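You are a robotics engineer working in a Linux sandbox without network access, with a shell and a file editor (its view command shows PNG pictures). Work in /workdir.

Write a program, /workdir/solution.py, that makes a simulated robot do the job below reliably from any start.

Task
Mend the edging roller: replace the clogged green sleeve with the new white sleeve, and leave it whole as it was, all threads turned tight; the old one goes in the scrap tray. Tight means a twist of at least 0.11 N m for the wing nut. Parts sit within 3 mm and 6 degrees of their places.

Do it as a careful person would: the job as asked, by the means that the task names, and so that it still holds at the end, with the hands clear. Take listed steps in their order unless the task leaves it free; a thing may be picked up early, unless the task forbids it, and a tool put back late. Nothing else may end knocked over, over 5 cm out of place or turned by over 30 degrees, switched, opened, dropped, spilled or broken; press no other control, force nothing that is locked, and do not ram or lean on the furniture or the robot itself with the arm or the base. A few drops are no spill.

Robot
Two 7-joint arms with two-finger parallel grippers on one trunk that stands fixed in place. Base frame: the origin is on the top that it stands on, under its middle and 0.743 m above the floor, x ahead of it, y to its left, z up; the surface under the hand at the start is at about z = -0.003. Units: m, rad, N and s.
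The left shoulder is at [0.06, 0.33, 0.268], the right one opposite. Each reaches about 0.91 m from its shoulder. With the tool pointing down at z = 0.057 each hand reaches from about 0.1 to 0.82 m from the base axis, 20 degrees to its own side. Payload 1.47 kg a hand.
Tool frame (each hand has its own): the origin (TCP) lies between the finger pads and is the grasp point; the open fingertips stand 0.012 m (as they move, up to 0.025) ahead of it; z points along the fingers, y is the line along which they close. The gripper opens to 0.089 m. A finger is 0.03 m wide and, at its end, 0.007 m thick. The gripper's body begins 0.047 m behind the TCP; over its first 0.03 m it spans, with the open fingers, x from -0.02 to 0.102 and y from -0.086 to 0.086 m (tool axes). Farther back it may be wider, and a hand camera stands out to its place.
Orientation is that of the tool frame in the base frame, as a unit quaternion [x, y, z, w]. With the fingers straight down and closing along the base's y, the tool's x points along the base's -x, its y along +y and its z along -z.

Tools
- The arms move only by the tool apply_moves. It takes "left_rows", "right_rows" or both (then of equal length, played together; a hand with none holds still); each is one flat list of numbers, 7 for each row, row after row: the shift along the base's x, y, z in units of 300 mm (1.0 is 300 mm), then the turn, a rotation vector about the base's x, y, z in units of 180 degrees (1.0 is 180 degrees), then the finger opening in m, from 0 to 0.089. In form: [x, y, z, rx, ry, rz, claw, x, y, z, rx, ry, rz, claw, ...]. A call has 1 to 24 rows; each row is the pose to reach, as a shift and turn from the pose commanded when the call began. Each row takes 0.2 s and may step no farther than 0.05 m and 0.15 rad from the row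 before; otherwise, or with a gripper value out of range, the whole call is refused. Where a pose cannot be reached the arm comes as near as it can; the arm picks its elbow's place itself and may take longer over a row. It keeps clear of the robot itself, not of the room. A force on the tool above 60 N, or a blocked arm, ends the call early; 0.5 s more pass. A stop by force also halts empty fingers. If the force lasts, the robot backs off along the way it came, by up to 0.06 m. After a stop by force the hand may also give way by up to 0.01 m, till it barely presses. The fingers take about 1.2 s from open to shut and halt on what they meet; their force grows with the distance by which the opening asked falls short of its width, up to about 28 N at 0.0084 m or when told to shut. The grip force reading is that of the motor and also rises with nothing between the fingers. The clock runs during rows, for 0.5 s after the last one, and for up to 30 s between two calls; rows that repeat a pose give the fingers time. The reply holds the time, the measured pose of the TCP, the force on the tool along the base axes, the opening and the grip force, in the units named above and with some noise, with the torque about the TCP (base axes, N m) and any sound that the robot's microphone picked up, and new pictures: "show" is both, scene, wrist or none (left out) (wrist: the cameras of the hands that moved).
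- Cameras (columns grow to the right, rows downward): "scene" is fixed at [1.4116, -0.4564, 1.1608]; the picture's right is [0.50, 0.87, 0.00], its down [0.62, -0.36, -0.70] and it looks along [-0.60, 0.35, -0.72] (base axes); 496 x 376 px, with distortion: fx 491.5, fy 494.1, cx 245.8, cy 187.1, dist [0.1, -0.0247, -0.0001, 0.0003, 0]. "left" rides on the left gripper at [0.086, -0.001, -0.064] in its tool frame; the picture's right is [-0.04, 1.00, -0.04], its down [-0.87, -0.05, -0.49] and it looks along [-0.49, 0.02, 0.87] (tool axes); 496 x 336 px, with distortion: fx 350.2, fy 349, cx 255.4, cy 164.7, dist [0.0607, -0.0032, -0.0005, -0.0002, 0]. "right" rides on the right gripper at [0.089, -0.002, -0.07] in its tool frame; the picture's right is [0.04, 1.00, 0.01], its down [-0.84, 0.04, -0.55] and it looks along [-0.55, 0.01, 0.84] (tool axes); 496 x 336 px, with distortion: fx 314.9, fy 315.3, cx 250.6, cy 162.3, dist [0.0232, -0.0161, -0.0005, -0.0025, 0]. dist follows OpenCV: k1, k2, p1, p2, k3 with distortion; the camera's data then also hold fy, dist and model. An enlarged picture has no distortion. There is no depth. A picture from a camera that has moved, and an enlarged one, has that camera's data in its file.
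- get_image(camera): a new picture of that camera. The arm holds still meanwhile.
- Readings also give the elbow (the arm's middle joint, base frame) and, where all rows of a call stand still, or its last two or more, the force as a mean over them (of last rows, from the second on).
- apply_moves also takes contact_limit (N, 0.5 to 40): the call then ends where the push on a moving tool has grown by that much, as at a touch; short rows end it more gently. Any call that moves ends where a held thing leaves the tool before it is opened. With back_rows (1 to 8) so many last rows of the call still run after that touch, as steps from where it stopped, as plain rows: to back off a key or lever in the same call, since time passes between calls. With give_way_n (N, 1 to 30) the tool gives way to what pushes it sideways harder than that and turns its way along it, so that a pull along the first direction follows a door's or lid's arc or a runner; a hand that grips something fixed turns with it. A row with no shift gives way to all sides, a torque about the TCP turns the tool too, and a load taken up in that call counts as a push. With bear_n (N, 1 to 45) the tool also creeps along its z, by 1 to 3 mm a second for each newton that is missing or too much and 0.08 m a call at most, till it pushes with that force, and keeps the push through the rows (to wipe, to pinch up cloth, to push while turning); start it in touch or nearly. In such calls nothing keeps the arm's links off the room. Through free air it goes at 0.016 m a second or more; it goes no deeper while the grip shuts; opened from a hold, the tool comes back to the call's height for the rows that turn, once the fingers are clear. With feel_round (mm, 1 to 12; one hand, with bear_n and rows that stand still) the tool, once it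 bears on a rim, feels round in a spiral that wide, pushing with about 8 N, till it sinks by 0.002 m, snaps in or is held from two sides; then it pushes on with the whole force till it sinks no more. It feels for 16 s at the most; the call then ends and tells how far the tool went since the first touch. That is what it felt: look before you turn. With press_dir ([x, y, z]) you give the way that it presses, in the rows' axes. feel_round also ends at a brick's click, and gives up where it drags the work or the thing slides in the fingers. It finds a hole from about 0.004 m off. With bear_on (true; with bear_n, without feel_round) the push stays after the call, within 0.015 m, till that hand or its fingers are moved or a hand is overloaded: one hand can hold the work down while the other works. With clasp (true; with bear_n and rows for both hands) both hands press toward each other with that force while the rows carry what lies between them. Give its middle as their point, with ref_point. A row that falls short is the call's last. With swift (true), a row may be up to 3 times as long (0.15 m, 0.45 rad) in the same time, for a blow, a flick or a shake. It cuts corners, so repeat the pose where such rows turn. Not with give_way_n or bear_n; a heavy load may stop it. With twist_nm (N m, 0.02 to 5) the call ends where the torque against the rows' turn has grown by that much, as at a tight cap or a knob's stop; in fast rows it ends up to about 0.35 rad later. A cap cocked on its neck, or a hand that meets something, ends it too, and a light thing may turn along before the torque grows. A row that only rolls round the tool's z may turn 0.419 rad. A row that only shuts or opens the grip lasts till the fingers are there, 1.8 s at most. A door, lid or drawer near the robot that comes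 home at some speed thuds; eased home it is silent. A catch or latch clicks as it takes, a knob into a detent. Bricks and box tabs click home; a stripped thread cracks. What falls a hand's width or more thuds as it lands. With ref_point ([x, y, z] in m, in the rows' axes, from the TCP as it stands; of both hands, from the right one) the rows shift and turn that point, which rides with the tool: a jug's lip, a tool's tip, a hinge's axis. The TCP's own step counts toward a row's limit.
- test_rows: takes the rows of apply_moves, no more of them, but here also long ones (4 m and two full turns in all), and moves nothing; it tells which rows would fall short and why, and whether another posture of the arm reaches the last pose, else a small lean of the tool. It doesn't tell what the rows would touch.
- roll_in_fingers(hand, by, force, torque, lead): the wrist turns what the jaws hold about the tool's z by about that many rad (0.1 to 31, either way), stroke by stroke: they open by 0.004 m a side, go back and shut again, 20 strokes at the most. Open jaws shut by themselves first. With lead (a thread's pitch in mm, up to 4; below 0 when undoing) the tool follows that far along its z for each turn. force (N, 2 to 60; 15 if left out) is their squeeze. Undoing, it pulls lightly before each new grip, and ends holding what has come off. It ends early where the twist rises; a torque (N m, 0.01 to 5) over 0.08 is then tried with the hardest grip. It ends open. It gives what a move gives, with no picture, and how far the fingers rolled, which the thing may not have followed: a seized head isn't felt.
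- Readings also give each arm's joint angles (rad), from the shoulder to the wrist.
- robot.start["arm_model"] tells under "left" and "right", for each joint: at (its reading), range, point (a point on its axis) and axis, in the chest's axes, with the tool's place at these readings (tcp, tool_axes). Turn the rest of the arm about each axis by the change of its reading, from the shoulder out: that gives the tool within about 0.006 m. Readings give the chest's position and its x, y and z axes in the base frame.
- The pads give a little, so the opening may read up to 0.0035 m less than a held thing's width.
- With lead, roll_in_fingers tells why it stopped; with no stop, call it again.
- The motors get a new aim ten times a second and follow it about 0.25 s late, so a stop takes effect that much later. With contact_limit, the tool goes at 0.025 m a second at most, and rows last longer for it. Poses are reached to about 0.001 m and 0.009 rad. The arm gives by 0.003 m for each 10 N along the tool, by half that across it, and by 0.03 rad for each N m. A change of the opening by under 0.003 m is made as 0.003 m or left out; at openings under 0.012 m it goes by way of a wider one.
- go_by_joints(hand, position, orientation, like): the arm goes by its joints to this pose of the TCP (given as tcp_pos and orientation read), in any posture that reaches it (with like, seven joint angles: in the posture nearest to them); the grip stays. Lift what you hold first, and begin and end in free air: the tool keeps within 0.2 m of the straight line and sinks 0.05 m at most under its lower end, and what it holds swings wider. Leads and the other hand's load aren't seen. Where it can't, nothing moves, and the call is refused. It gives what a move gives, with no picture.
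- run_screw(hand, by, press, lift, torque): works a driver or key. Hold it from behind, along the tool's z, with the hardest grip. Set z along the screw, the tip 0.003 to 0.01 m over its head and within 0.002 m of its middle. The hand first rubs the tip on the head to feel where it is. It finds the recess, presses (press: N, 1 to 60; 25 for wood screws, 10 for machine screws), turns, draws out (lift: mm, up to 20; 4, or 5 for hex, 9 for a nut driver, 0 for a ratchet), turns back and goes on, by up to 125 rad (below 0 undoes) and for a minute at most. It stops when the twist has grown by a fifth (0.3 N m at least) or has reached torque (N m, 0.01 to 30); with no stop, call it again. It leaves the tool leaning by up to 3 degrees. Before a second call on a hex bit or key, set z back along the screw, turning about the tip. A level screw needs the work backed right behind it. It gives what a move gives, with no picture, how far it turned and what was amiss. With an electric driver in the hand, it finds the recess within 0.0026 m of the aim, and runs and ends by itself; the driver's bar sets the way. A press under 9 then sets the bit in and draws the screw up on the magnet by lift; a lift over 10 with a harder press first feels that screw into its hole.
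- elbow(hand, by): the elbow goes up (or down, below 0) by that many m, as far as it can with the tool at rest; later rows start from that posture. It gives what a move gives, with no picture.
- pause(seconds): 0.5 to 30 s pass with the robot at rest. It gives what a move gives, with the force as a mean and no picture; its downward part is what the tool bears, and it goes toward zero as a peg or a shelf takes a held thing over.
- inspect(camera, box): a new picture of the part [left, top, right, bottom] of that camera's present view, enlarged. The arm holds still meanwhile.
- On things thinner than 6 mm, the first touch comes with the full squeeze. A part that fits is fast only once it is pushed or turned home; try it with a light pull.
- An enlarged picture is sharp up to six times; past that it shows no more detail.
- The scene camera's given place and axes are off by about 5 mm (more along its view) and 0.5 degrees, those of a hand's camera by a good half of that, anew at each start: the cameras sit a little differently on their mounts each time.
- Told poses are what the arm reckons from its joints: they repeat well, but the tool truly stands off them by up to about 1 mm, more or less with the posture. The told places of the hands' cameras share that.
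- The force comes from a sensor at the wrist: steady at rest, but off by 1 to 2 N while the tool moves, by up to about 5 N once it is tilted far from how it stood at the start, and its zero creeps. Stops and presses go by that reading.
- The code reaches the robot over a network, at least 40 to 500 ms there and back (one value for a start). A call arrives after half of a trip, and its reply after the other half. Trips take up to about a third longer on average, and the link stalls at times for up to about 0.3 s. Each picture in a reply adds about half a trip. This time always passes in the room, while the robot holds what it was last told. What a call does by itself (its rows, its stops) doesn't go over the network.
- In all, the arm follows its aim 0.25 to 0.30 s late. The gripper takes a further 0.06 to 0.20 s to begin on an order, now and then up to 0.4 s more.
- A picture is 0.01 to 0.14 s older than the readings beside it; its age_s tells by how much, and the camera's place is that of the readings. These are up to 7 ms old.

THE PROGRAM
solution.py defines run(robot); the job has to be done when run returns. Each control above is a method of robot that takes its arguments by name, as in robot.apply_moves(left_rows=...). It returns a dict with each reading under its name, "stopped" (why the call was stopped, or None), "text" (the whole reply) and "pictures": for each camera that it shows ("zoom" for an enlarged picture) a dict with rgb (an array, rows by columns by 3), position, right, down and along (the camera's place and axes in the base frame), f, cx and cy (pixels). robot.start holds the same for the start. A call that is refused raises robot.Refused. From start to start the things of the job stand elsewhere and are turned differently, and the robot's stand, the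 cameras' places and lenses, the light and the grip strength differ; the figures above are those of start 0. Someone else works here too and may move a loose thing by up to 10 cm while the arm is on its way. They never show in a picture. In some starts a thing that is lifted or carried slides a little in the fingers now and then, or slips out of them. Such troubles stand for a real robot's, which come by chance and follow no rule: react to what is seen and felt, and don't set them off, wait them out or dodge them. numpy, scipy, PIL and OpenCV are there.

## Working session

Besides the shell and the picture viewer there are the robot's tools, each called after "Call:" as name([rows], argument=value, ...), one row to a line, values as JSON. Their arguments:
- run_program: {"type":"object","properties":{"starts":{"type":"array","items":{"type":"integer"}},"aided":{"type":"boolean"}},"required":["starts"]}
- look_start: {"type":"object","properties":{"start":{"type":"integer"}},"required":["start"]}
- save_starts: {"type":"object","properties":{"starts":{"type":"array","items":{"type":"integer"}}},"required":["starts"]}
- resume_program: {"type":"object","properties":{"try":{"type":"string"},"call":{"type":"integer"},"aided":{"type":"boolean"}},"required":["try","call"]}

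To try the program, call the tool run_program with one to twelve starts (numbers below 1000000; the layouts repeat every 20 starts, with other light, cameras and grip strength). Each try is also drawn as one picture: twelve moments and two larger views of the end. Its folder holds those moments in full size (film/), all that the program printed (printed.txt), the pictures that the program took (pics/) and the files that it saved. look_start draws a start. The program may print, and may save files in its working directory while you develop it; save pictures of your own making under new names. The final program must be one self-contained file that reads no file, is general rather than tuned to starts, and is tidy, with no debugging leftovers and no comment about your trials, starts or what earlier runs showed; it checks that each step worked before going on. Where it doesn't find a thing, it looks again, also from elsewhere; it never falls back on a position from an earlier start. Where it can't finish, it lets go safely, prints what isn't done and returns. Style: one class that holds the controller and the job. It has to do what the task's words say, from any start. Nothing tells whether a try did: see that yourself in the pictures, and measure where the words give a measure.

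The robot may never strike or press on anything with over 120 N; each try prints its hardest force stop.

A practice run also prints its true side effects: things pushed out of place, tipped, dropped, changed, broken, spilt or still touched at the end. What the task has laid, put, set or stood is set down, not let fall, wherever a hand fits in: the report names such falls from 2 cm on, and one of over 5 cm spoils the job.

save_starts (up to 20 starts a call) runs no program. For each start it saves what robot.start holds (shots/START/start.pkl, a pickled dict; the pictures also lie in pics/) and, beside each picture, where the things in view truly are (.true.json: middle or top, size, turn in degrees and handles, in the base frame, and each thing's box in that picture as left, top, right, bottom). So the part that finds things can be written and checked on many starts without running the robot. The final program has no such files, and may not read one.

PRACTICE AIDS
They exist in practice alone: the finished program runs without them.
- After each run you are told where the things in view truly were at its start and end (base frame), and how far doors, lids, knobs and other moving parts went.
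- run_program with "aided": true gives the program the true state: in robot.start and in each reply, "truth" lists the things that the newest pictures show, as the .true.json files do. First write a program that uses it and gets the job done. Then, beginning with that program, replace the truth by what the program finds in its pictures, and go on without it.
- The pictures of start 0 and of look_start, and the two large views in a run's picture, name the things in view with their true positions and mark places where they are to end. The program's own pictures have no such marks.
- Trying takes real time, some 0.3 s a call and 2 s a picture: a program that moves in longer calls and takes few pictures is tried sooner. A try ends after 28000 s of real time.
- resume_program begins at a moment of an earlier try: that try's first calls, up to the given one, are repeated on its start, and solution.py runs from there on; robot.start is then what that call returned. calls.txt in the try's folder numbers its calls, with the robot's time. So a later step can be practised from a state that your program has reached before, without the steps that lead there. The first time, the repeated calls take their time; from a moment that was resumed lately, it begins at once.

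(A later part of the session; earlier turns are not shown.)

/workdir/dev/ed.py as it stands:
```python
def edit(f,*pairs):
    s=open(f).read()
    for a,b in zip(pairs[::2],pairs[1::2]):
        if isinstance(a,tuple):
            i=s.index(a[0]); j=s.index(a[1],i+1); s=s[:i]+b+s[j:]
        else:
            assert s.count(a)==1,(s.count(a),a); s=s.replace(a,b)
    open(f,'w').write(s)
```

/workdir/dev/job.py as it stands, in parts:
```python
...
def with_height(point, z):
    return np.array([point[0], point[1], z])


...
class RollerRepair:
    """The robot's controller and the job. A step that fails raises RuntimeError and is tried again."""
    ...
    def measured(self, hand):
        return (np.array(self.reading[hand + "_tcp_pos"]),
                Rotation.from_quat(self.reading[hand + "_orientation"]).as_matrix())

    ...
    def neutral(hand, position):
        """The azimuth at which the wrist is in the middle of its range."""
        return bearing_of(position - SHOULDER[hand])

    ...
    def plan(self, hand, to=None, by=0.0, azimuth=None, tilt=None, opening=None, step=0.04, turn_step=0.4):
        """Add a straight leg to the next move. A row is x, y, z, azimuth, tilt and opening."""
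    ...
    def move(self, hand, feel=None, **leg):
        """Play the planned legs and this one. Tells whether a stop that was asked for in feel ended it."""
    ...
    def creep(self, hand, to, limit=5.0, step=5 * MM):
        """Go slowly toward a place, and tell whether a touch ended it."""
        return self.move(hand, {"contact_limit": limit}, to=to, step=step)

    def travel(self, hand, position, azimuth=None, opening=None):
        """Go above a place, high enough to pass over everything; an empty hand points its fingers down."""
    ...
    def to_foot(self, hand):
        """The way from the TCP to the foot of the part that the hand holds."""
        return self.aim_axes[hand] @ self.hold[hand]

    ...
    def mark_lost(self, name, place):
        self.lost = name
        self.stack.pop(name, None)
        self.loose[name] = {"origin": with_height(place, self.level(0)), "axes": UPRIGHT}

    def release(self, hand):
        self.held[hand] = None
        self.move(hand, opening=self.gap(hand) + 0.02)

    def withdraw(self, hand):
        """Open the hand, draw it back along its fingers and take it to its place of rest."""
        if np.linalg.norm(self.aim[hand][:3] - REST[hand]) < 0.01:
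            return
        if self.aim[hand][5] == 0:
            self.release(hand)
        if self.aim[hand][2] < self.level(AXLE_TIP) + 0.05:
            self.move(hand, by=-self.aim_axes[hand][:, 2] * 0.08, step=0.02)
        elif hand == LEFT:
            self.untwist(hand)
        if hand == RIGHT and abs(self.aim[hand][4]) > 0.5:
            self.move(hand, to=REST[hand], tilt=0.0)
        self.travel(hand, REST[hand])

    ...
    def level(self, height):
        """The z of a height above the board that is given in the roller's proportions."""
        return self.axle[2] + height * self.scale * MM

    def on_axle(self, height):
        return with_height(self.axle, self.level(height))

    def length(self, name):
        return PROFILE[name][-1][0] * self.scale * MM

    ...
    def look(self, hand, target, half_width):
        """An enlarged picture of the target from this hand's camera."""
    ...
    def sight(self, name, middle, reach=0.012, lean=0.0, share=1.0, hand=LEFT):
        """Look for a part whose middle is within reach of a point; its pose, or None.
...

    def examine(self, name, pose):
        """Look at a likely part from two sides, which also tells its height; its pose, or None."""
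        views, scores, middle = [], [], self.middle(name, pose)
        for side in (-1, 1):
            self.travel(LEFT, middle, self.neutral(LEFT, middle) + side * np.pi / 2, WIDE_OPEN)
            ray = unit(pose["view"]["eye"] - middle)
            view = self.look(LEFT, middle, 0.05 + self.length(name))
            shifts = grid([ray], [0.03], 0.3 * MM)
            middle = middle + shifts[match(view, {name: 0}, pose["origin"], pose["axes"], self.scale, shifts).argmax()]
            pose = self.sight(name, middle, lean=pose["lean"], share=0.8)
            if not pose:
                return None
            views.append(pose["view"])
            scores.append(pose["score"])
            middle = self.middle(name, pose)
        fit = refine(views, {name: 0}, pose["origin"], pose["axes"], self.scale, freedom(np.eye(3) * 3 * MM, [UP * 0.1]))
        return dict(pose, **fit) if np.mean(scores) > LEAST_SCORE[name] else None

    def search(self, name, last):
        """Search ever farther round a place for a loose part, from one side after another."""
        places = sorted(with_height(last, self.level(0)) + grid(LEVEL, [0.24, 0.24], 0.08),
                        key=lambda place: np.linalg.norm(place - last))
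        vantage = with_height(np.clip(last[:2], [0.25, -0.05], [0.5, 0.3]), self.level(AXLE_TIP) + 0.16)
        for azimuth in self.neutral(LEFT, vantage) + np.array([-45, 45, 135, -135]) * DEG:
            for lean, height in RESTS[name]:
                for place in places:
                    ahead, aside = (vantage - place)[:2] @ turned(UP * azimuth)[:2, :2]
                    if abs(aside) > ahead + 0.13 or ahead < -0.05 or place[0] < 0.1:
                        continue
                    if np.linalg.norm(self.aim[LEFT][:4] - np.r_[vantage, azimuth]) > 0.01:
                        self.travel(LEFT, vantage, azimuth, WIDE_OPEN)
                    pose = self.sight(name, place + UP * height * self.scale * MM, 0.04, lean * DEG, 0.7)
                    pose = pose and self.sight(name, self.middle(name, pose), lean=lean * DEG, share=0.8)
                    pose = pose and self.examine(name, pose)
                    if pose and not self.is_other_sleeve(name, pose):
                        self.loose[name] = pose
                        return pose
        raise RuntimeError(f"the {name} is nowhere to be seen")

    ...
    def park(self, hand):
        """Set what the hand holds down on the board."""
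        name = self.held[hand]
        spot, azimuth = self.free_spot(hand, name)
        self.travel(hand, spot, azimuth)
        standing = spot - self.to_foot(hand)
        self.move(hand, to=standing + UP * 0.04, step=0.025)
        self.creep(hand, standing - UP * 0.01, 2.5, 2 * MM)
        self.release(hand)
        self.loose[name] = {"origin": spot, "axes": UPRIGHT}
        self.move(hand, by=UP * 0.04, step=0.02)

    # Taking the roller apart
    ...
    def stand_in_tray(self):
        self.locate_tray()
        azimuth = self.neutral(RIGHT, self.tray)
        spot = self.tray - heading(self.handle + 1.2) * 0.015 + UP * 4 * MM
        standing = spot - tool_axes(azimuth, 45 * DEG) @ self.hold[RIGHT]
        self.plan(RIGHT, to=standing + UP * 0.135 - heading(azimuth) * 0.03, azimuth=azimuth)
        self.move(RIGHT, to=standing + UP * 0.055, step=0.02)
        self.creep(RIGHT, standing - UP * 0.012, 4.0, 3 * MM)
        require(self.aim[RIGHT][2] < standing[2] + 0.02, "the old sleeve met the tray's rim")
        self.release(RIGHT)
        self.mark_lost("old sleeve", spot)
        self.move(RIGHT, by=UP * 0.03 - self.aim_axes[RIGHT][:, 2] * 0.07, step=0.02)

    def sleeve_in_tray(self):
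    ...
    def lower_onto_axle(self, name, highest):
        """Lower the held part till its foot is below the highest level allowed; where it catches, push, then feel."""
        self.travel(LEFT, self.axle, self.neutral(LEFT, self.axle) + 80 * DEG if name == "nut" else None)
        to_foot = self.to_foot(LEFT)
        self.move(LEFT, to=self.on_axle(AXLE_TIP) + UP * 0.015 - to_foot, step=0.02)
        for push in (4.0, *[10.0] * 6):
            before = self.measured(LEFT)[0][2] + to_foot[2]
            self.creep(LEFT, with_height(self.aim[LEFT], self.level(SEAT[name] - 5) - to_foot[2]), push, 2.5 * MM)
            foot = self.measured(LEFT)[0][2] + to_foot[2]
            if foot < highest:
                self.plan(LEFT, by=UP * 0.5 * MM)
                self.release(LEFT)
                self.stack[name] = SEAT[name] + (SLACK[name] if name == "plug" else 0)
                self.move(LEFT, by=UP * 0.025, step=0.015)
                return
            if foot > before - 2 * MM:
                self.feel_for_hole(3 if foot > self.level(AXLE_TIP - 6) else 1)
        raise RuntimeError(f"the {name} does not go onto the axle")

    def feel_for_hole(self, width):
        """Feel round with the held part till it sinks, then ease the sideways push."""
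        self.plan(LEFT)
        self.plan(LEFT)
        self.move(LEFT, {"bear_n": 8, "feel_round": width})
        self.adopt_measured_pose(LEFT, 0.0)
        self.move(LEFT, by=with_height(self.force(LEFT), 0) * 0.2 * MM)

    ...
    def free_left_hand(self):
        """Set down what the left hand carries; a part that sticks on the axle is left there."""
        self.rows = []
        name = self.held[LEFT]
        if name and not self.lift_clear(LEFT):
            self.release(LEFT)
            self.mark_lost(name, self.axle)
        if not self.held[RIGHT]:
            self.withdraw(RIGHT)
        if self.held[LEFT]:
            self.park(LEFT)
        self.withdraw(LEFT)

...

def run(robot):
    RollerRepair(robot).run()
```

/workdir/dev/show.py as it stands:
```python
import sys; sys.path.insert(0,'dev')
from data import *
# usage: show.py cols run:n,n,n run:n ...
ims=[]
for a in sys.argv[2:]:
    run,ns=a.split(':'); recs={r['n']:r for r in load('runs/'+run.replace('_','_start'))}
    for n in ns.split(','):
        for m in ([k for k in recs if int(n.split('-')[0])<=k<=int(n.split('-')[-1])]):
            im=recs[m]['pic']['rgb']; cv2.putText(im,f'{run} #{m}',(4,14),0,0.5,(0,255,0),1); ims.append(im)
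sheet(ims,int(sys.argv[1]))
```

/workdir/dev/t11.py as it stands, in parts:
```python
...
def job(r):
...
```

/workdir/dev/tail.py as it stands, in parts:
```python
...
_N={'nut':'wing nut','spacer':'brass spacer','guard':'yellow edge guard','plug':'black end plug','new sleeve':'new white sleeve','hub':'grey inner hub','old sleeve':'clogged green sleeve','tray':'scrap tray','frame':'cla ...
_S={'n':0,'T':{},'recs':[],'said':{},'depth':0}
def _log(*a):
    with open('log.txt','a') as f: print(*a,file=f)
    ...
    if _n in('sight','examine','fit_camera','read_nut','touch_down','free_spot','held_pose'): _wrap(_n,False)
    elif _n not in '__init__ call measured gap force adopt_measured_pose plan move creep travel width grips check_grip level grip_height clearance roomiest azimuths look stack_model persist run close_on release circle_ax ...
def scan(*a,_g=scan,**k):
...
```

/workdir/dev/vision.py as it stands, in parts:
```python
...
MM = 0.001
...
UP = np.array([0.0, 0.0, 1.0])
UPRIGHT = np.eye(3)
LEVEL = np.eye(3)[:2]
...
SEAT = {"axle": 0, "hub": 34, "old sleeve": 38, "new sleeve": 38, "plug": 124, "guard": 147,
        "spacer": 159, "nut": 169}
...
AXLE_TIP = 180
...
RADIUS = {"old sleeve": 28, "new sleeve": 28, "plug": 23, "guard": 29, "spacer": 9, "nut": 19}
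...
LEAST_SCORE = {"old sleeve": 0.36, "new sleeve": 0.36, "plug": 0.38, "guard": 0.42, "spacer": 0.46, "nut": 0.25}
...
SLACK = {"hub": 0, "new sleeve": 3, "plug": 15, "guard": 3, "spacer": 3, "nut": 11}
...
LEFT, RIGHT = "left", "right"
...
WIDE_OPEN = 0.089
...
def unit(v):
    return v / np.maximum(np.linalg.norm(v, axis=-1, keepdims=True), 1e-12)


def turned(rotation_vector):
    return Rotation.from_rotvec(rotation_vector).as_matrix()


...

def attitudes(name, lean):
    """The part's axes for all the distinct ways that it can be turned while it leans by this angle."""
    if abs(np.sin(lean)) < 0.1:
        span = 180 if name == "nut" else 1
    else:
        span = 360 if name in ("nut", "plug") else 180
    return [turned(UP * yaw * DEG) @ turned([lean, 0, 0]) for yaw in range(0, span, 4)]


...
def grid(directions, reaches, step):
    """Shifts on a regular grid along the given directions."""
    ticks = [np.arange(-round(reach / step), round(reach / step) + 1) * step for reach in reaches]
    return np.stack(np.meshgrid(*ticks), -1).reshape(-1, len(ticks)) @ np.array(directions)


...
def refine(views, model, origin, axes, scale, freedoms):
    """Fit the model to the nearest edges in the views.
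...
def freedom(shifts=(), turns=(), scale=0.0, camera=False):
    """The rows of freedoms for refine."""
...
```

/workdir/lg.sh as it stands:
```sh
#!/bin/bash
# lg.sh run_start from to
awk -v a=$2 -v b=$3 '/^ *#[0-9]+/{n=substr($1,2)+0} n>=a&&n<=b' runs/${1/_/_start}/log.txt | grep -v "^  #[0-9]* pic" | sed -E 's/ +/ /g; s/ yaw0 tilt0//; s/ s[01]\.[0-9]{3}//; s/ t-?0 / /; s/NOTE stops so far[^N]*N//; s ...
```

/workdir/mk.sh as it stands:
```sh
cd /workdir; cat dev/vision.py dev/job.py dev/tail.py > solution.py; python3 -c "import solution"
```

```bash
cd /workdir && ./lg.sh 015_105 180 198 150 | grep -v sight; ./lg.sh 015_102 247 330 110 | head -100
```

```text
 refine hub at[413.5 -1.9 4.3] q0.67 0.55
> pick_up (new sleeve)
> find (new sleeve)
 #181 348s L [253. 26.8 233.8] az-148 F [-0.1 -0.8 -0.3] Tz 0.0 gap 88.9 
> swing (left [253.1 26.6 284.4] -2.575 0 (1.538 -0.428 -0.476 2.393 -0.211 1.14))
 #182 349s L [253.3 26.9 284.4] az-147 F [-0.3 -0.9 -0.3] Tz -0.01 gap 88.9 J [ 1.5 -0.4 -0.4 2.3 -0.2 1.3 -1.4]
> swing (left [253.1 26.6 284.4] -2.575 0 None)
 #183 350s L [253.1 27.1 284.6] az-147 F [-0.2 -0.9 -0.1] Tz 0.0 gap 88.9 J [ 1. -0.4 0. 2.3 0. 1.3 -1.6]
 #184 352s L [252.8 26.5 234.4] az-147 F [-0.1 -0.7 0.1] Tz 0.0 gap 88.9 
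 #186 353s L [253.1 26.4 234.1] az-151 F [ 0. -0.9 -0.2] Tz 0.0 gap 74.1 
 #187 355s L [252.9 26.7 153.5] az-151 F [ 0.1 -0.7 0. ] Tz 0.0 gap 74.1 
 #189 356s L [252.8 26.6 133.2] az-151 F [-0.2 -1.1 0. ] Tz 0.0 gap 74.1 
 #190 358s L [252.7 26.6 103.5] az-151 F [-0.2 -1.1 0.3] Tz 0.0 gap 74.1 
 #192 360s L [252.7 26.6 103.7] az-151 F [-0.2 -1.2 0.4] Tz 0.0 gap 50.2 
> lower_onto_axle (new sleeve 0.04321)
 #193 364s L [413.6 -1.5 297.8] az-151 F [ 0.1 -0.6 -0.5] Tz 0.0 gap 49.8 
 TRUE new sleeve [414. -1. 191.] yaw -176.0 tilt 1
 #194 365s L [413.9 -1.6 289. ] az-151 F [-0.3 -0.6 -0.2] Tz -0.01 gap 49.8 
 TRUE new sleeve [414. -1. 183.] yaw -176.0 tilt 1
 #195 370s L [413.7 -2. 236.5] az-151 F [-0.4 -0.6 -0.2] Tz 0.01 gap 49.8 
 TRUE new sleeve [414. -1. 130.] yaw -176.0 tilt 1
 #196 374s L [413.6 -2.1 184. ] az-151 F [ 0. -0.9 0. ] Tz 0.01 gap 49.8 
 TRUE new sleeve [414. -1. 78.] yaw -176.0 tilt 1
 #197 378s L [412.6 -2.4 155.7] az-151 F [-0.2 -0.7 0.5] Tz -0.01 gap 49.8 STOP
 TRUE new sleeve [413. -2. 50.] yaw -176.0 tilt 1
 #198 380s L [413.7 -2.3 145.6] az-151 F [-0.7 -0.7 0.9] Tz -0.02 gap 49.8 STOP
 TRUE new sleeve [414. -2. 40.] yaw -176.0 tilt 0
 #247 553s L [187.9 120.8 243.7] az-149 F [-0.4 -0.8 1.3] Tz 0.0 gap 88.9 
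 = sight (plug [187.9 120.9 16.8]) -> None 0.07
> search (plug [187.9 120.9 5.4])
 #249 556s L [250.6 120.9 343.9] az-92 F [-0.3 -1. 1.2] Tz -0.01 gap 88.9 
 TRUE plug [124. 89. 6.] yaw 106.0 tilt 0
 = sight (plug [187.9 120.9 16.8] 0.04 0 0.7) -> None 0.12
 = sight (plug [187.9 200.9 16.8] 0.04 0 0.7) -> None 0.11
 = sight (plug [267.9 120.9 16.8] 0.04 0 0.7) -> None 0.1
 = sight (plug [107.9 200.9 16.8] 0.04 0 0.7) -> None 0.12
 = sight (plug [267.9 200.9 16.8] 0.04 0 0.7) -> None 0.11
 = sight (plug [187.9 280.9 16.8] 0.04 0 0.7) -> None 0.12
 = sight (plug [347.9 120.9 16.8] 0.04 0 0.7) -> None 0.11
 = sight (plug [107.9 280.9 16.8] 0.04 0 0.7) -> None 0.13
 = sight (plug [267.9 280.9 16.8] 0.04 0 0.7) -> None 0.1
 = sight (plug [347.9 200.9 16.8] 0.04 0 0.7) -> None 0.1
 = sight (plug [347.9 280.9 16.8] 0.04 0 0.7) -> None 0.09
 = sight (plug [187.9 360.9 16.8] 0.04 0 0.7) -> None 0.14
 = sight (plug [427.9 200.9 16.8] 0.04 0 0.7) -> None 0.09
 = sight (plug [107.9 360.9 16.8] 0.04 0 0.7) -> None 0.16
 = sight (plug [267.9 360.9 16.8] 0.04 0 0.7) -> None 0.1
 = sight (plug [427.9 280.9 16.8] 0.04 0 0.7) -> None 0.08
 = sight (plug [347.9 360.9 16.8] 0.04 0 0.7) -> None 0.11
 = sight (plug [427.9 360.9 16.8] 0.04 0 0.7) -> None 0.12
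 #268 571s L [250.1 120.9 343.9] az-3 F [-0.7 -1. 1. ] Tz 0.0 gap 88.9 
 = sight (plug [187.9 120.9 16.8] 0.04 0 0.7) -> None 0.13
 = sight (plug [187.9 200.9 16.8] 0.04 0 0.7) -> None 0.11
 = sight (plug [187.9 40.9 16.8] 0.04 0 0.7) -> None 0.09
 = sight (plug [107.9 120.9 16.8] 0.04 0 0.7) -> at[122.6 88. 5.4] q0.78 sc0.67 0.64
 = sight (plug [122.6 88. 16.8]) -> at[122.6 88. 5.4] yaw-0 tilt0 q0.79 sc0.65 0.65
 #274 578s L [122.4 87.8 243.5] az-166 F [-0.5 -0.7 1. ] Tz 0.0 gap 88.9 
 = sight (plug [114.3 87. 1.9]) -> at[114.4 87.8 -9.5] yaw-0 tilt0 q0.24 sc0.33 0.34
 #277 582s L [114.2 87.5 244.1] az13 F [-0.4 -0.9 1.3] Tz 0.0 gap 88.9 
 = sight (plug [117.4 88.6 -9.4]) -> None 0.22
 = examine (plug at[122.6 88. 5.4] yaw-0 tilt0 q0.79 sc0.65) -> None 
 #280 586s L [250.1 120.8 344.5] az-3 F [-0.6 -0.9 1.2] Tz -0.01 gap 88.9 
 = sight (plug [267.9 120.9 16.8] 0.04 0 0.7) -> None 0.08
 = sight (plug [107.9 40.9 16.8] 0.04 0 0.7) -> None 0.2
 = sight (plug [107.9 200.9 16.8] 0.04 0 0.7) -> None 0.12
 = sight (plug [267.9 200.9 16.8] 0.04 0 0.7) -> None 0.11
 = sight (plug [267.9 40.9 16.8] 0.04 0 0.7) -> None 0.07
 = sight (plug [187.9 -39.1 16.8] 0.04 0 0.7) -> None 0.17
 = sight (plug [187.9 280.9 16.8] 0.04 0 0.7) -> None 0.11
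 = sight (plug [107.9 -39.1 16.8] 0.04 0 0.7) -> None 0.08
 = sight (plug [107.9 280.9 16.8] 0.04 0 0.7) -> None 0.14
 = sight (plug [ 107.9 -119.1 16.8] 0.04 0 0.7) -> None 0.08
 = sight (plug [107.9 360.9 16.8] 0.04 0 0.7) -> None 0.16
 #292 596s L [250.2 120.7 344. ] az87 F [-0.4 -0.7 1.4] Tz 0.0 gap 88.9 
 = sight (plug [187.9 120.9 16.8] 0.04 0 0.7) -> None 0.14
 = sight (plug [187.9 40.9 16.8] 0.04 0 0.7) -> None 0.09
 = sight (plug [267.9 120.9 16.8] 0.04 0 0.7) -> None 0.11
 = sight (plug [107.9 40.9 16.8] 0.04 0 0.7) -> None 0.09
 = sight (plug [267.9 40.9 16.8] 0.04 0 0.7) -> None 0.12
 = sight (plug [187.9 -39.1 16.8] 0.04 0 0.7) -> None 0.23
 = sight (plug [347.9 120.9 16.8] 0.04 0 0.7) -> None 0.11
 = sight (plug [107.9 -39.1 16.8] 0.04 0 0.7) -> None 0.09
 = sight (plug [267.9 -39.1 16.8] 0.04 0 0.7) -> None 0.21
 = sight (plug [347.9 40.9 16.8] 0.04 0 0.7) -> None 0.21
 = sight (plug [347.9 -39.1 16.8] 0.04 0 0.7) -> None 0.13
 = sight (plug [ 187.9 -119.1 16.8] 0.04 0 0.7) -> None 0.12
 = sight (plug [ 107.9 -119.1 16.8] 0.04 0 0.7) -> None 0.12
 = sight (plug [ 267.9 -119.1 16.8] 0.04 0 0.7) -> None 0.11
 = sight (plug [427.9 40.9 16.8] 0.04 0 0.7) -> None 0.16
 = sight (plug [427.9 -39.1 16.8] 0.04 0 0.7) -> None 0.19
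 = sight (plug [ 347.9 -119.1 16.8] 0.04 0 0.7) -> None 0.11
 = sight (plug [ 427.9 -119.1 16.8] 0.04 0 0.7) -> None 0.1
 #311 612s L [250.5 121.1 343.9] az177 F [-0.2 -0.8 0.9] Tz 0.0 gap 88.9 
> swing (left [250. 120.9 394. ] -3.189 0 (1.658 -0.815 -0.515 2.265 -0.363 1.618))
 #312 614s L [249.3 120.6 394.5] az177 F [-0.6 -0.9 0.8] Tz -0.01 gap 88.9 J [ 1.6 -0.7 -0.5 2.1 -0.3 1.7 -2. 
> swing (left [250. 120.9 394. ] -3.189 0 None)
 #313 616s L [250.6 121. 393.3] az177 F [-0.5 -1.1 1.2] Tz -0.01 gap 88.9 J [ 0.9 -0.6 -0. 2.1 -0. 1.7 -2.3]
 #314 617s L [249.8 121.3 343.9] az177 F [-0.2 -1. 1.2] Tz 0.0 gap 88.9 
 = sight (plug [267.9 120.9 16.8] 0.04 0 0.7) -> None 0.11
 = sight (plug [267.9 200.9 16.8] 0.04 0 0.7) -> None 0.14
 = sight (plug [267.9 40.9 16.8] 0.04 0 0.7) -> None 0.11
 = sight (plug [347.9 120.9 16.8] 0.04 0 0.7) -> None 0.13
 = sight (plug [347.9 40.9 16.8] 0.04 0 0.7) -> None 0.22
 = sight (plug [347.9 200.9 16.8] 0.04 0 0.7) -> None 0.12
 = sight (plug [347.9 -39.1 16.8] 0.04 0 0.7) -> None 0.14
 = sight (plug [347.9 280.9 16.8] 0.04 0 0.7) -> None 0.08
 = sight (plug [427.9 120.9 16.8] 0.04 0 0.7) -> None 0.12
 = sight (plug [427.9 40.9 16.8] 0.04 0 0.7) -> None 0.19
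 = sight (plug [427.9 200.9 16.8] 0.04 0 0.7) -> None 0.15
 = sight (plug [427.9 -39.1 16.8] 0.04 0 0.7) -> None 0.21
 = sight (plug [427.9 280.9 16.8] 0.04 0 0.7) -> None 0.1
 = sight (plug [ 347.9 -119.1 16.8] 0.04 0 0.7) -> None 0.1
 = sight (plug [427.9 360.9 16.8] 0.04 0 0.7) -> None 0.08
 = sight (plug [ 427.9 -119.1 16.8] 0.04 0 0.7) -> None 0.08
FAIL #330 search the plug is nowhere to be seen
> free_left_hand ()
```

```bash
cd /workdir && python3 dev/show.py 3 015_102:272,273,275,276,278,279; grep -m2 "it sank" runs/015_start106/log.txt | cut -c80-600
```

```text
STOP NOTE the left tool went since the first touch: [-0.0018, 0.0016, 0.0] stopped in row 3 (left hand): it sank and bears again, or is held from two sides; the commanded pose is now the measured one
OP NOTE the left tool went since the first touch: [-0.0025, 0.0009, -0.0001] stopped in row 3 (left hand): it sank and bears again, or is held from two sides; the commanded pose is now the measured one
```

View /workdir/tmp/m.png

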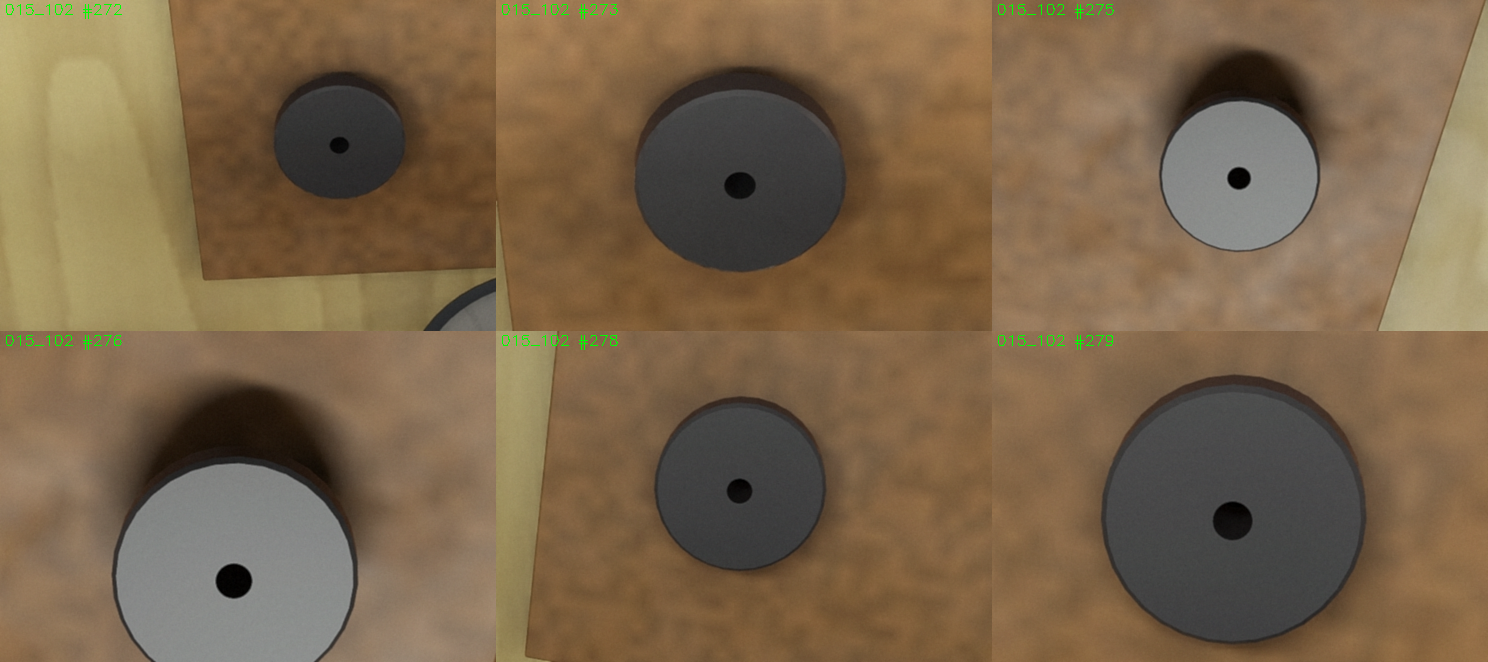

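```bash
cd /workdir && python3 - <<'E'
import sys; sys.path.insert(0,'dev')
from ed import edit
edit('dev/vision.py',
'''def attitudes(name, lean):''','''def crossing(eyes, points):
    """Where the lines of sight from these eyes through these points come nearest to each other."""
    across = [np.eye(3) - np.outer(ray, ray) for ray in unit(np.subtract(points, eyes))]
    return np.linalg.solve(sum(across), sum(a @ eye for a, eye in zip(across, eyes)))


def attitudes(name, lean):''')
edit('dev/job.py',
('    def examine(self','    def search(self'),'''    def examine(self, name, pose):
        """Look at a likely part from two sides, which also tells its height; its pose, or None."""
        poses = []
        for side in (-1, 1):
            middle = self.middle(name, pose)
            self.travel(LEFT, middle, self.neutral(LEFT, middle) + side * np.pi / 2, WIDE_OPEN)
            view = self.look(LEFT, middle, 0.05 + self.length(name))
            shifts = grid([8 * unit(pose["view"]["eye"] - middle), *LEVEL], [4 * MM] * 3, 0.4 * MM)
            middle += shifts[match(view, {name: 0}, pose["origin"], pose["axes"], self.scale, shifts).argmax()]
            pose = self.sight(name, middle, lean=pose["lean"], share=0.8)
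            if not pose:
                return None
            poses.append(pose)
        views = [seen["view"] for seen in poses]
        shift = crossing([view["eye"] for view in views], [self.middle(name, seen) for seen in poses]) - self.middle(name, pose)
        fit = refine(views, {name: 0}, pose["origin"] + shift, pose["axes"], self.scale,
                     freedom(np.eye(3) * 3 * MM, [UP * 0.1]))
        return dict(pose, **fit) if np.mean([seen["score"] for seen in poses]) > LEAST_SCORE[name] else None

''',
('        to_foot = self.to_foot(LEFT)\n        self.move(LEFT, to=self.on_axle(AXLE_TIP)','    def feel_for_hole'),
'''        self.move(LEFT, to=self.on_axle(AXLE_TIP) + UP * 0.015 - self.to_foot(LEFT), step=0.02)
        for push in (4.0, *[10.0] * 6):
            before = self.held_foot()[2]
            self.creep(LEFT, with_height(self.aim[LEFT], highest - 8 * MM - self.to_foot(LEFT)[2]), push, 2.5 * MM)
            if self.held_foot()[2] > highest:
                self.note_slide()
            if self.held_foot()[2] < highest:
                self.stack[name] = SEAT[name] + (SLACK[name] if name == "plug" else 0)
                self.plan(LEFT, to=with_height(self.aim[LEFT], self.measured(LEFT)[0][2] + 0.5 * MM))
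                self.release(LEFT)
                self.move(LEFT, by=UP * 0.025, step=0.015)
                return
            if self.held_foot()[2] > before - 2 * MM:
                self.feel_for_hole(3 if self.held_foot()[2] > self.level(AXLE_TIP - 3) else 1)
        raise RuntimeError(f"the {name} does not go onto the axle")

    def held_foot(self):
        return self.measured(LEFT)[0] + self.to_foot(LEFT)

    def note_slide(self):
        """See how far the part in the left hand has slid down between the fingers."""
        name, foot, axes = self.held[LEFT], self.held_foot(), turned(UP * self.aim[LEFT][3])
        view = self.look(LEFT, foot + UP * self.length(name) * 0.7, 2.5 * max(RADIUS[name], 20) * MM)
        shifts = grid([UP, axes[:, 1]], [8 * MM, MM], 0.2 * MM) - UP * 6 * MM
        scores = match(view, {name: 0}, foot, axes, self.scale, shifts, 1.0)
        if scores.max() > 0.8 * LEAST_SCORE[name]:
            self.hold[LEFT][2] -= shifts[scores.argmax(), 2]

''',
'''        self.release(hand)
        self.loose[name] = {"origin": spot, "axes": UPRIGHT}
''','''        self.loose[name] = {"origin": spot, "axes": UPRIGHT}
        self.release(hand)
''',
'''        self.release(RIGHT)
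        self.mark_lost("old sleeve", spot)
''','''        self.mark_lost("old sleeve", spot)
        self.release(RIGHT)
''',
'''            self.release(LEFT)
            self.mark_lost(name, self.axle)
''','''            self.mark_lost(name, self.axle)
            self.release(LEFT)
''')
edit('dev/tail.py',
'''def run(robot):
    t0''','''def _creep(self,hand,to,limit=5.0,step=5*MM,_g=RollerRepair.creep):
    if limit==4.0 and step==2.5*MM and self.held[LEFT]:
        h=self.hold[LEFT].copy(); self.note_slide(); self.hold[LEFT]=h
    return _g(self,hand,to,limit,step)
RollerRepair.creep=_creep
def _slide(self,_g=RollerRepair.note_slide):
    a=self.held_foot(); _g(self); t=_S['T'].get(_N[self.held[LEFT]])
    _log('   slide',self.held[LEFT],'believed %.1f seen %.1f'%(a[2]*1000,self.held_foot()[2]*1000),'true',t and t['foot_top_z'][0]*1000,'score %.2f'%_S['ms'])
RollerRepair.note_slide=_slide
def match(*a,_g=match,**k):
    r=_g(*a,**k); _S['ms']=float(r.max()); return r
def run(robot):
    t0''',
"regrip_nut next_step","regrip_nut held_foot next_step")
E
./mk.sh; cat dev/data.py
```

```text
import pickle,glob,numpy as np,cv2
def load(run):
    recs=pickle.load(open(f'{run}/recs.pkl','rb'))
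    fs=[f for f in sorted(glob.glob(f'{run}/pics/*.png'),key=lambda f:int(f.split('/')[-1].split('_')[0])) if '/000_' not in f]
    assert len(fs)==len(recs),(len(fs),len(recs))
    for r,f in zip(recs,fs): r['file']=f; r['pic']['rgb']=cv2.imread(f)[:,:,::-1].copy()
    return recs
from scipy.spatial.transform import Rotation
np.set_printoptions(precision=2,suppress=True,linewidth=200)
def hand(r,h='left'):
    d=r['read']; return np.array(d[h+'_tcp_pos']),Rotation.from_quat(d[h+'_orientation']).as_matrix(),d[h+'_finger_gap']
def draw(V,view,model,fit,k=2,txt=''):
    im=cv2.resize((255*(view['rgb']/255.)**0.75).astype('u1'),None,fx=k,fy=k,interpolation=cv2.INTER_CUBIC)
    v=V.corrected(view,fit.get('error',np.zeros(6)))
    p,t=V.outline(v,model,fit['origin'],fit['axes'],fit['scale'],1.0)
    for u in V.project(v,fit['origin']+p@fit['axes'].T*fit['scale']):
        cv2.circle(im,tuple(int(round(x*8)) for x in np.clip((u+.5)*k-.5,-99,9999)),8,(255,0,255),-1,cv2.LINE_AA,3)
    cv2.putText(im,txt,(4,16),0,0.55,(0,255,0),1)
    return im
def sheet(ims,cols,f='tmp/m.png'):
    h=max(i.shape[0] for i in ims); w=max(i.shape[1] for i in ims); rows=-(-len(ims)//cols)
    M=np.zeros((h*rows,w*cols,3),'u1')
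    for k,i in enumerate(ims): M[k//cols*h:k//cols*h+i.shape[0],k%cols*w:k%cols*w+i.shape[1]]=i
    cv2.imwrite(f,M[:,:,::-1])
```

```bash
cd /workdir && grep -n "def crossing\|def note_slide\|def held_foot\|def examine\|def _slide" solution.py && ls runs | tail -3 && sed -n '/def lower_onto_axle/,/def press_plug/p' dev/job.py
```

```text
117:def crossing(eyes, points):
741:    def examine(self, name, pose):
1040:    def held_foot(self):
1043:    def note_slide(self):
1236:def _slide(self,_g=RollerRepair.note_slide):
015_start109
015_start110
015_start111
    def lower_onto_axle(self, name, highest):
        """Lower the held part till its foot is below the highest level allowed; where it catches, push, then feel."""
        self.travel(LEFT, self.axle, self.neutral(LEFT, self.axle) + 80 * DEG if name == "nut" else None)
        self.move(LEFT, to=self.on_axle(AXLE_TIP) + UP * 0.015 - self.to_foot(LEFT), step=0.02)
        for push in (4.0, *[10.0] * 6):
            before = self.held_foot()[2]
            self.creep(LEFT, with_height(self.aim[LEFT], highest - 8 * MM - self.to_foot(LEFT)[2]), push, 2.5 * MM)
            if self.held_foot()[2] > highest:
                self.note_slide()
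            if self.held_foot()[2] < highest:
                self.stack[name] = SEAT[name] + (SLACK[name] if name == "plug" else 0)
                self.plan(LEFT, to=with_height(self.aim[LEFT], self.measured(LEFT)[0][2] + 0.5 * MM))
                self.release(LEFT)
                self.move(LEFT, by=UP * 0.025, step=0.015)
                return
            if self.held_foot()[2] > before - 2 * MM:
                self.feel_for_hole(3 if self.held_foot()[2] > self.level(AXLE_TIP - 3) else 1)
        raise RuntimeError(f"the {name} does not go onto the axle")

    def held_foot(self):
        return self.measured(LEFT)[0] + self.to_foot(LEFT)

    def note_slide(self):
        """See how far the part in the left hand has slid down between the fingers."""
        name, foot, axes = self.held[LEFT], self.held_foot(), turned(UP * self.aim[LEFT][3])
        view = self.look(LEFT, foot + UP * self.length(name) * 0.7, 2.5 * max(RADIUS[name], 20) * MM)
        shifts = grid([UP, axes[:, 1]], [8 * MM, MM], 0.2 * MM) - UP * 6 * MM
        scores = match(view, {name: 0}, foot, axes, self.scale, shifts, 1.0)
        if scores.max() > 0.8 * LEAST_SCORE[name]:
            self.hold[LEFT][2] -= shifts[scores.argmax(), 2]

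    def feel_for_hole(self, width):
        """Feel round with the held part till it sinks, then ease the sideways push."""
        self.plan(LEFT)
        self.plan(LEFT)
        self.move(LEFT, {"bear_n": 8, "feel_round": width})
        self.adopt_measured_pose(LEFT, 0.0)
        self.move(LEFT, by=with_height(self.force(LEFT), 0) * 0.2 * MM)

    def press_plug(self):
```

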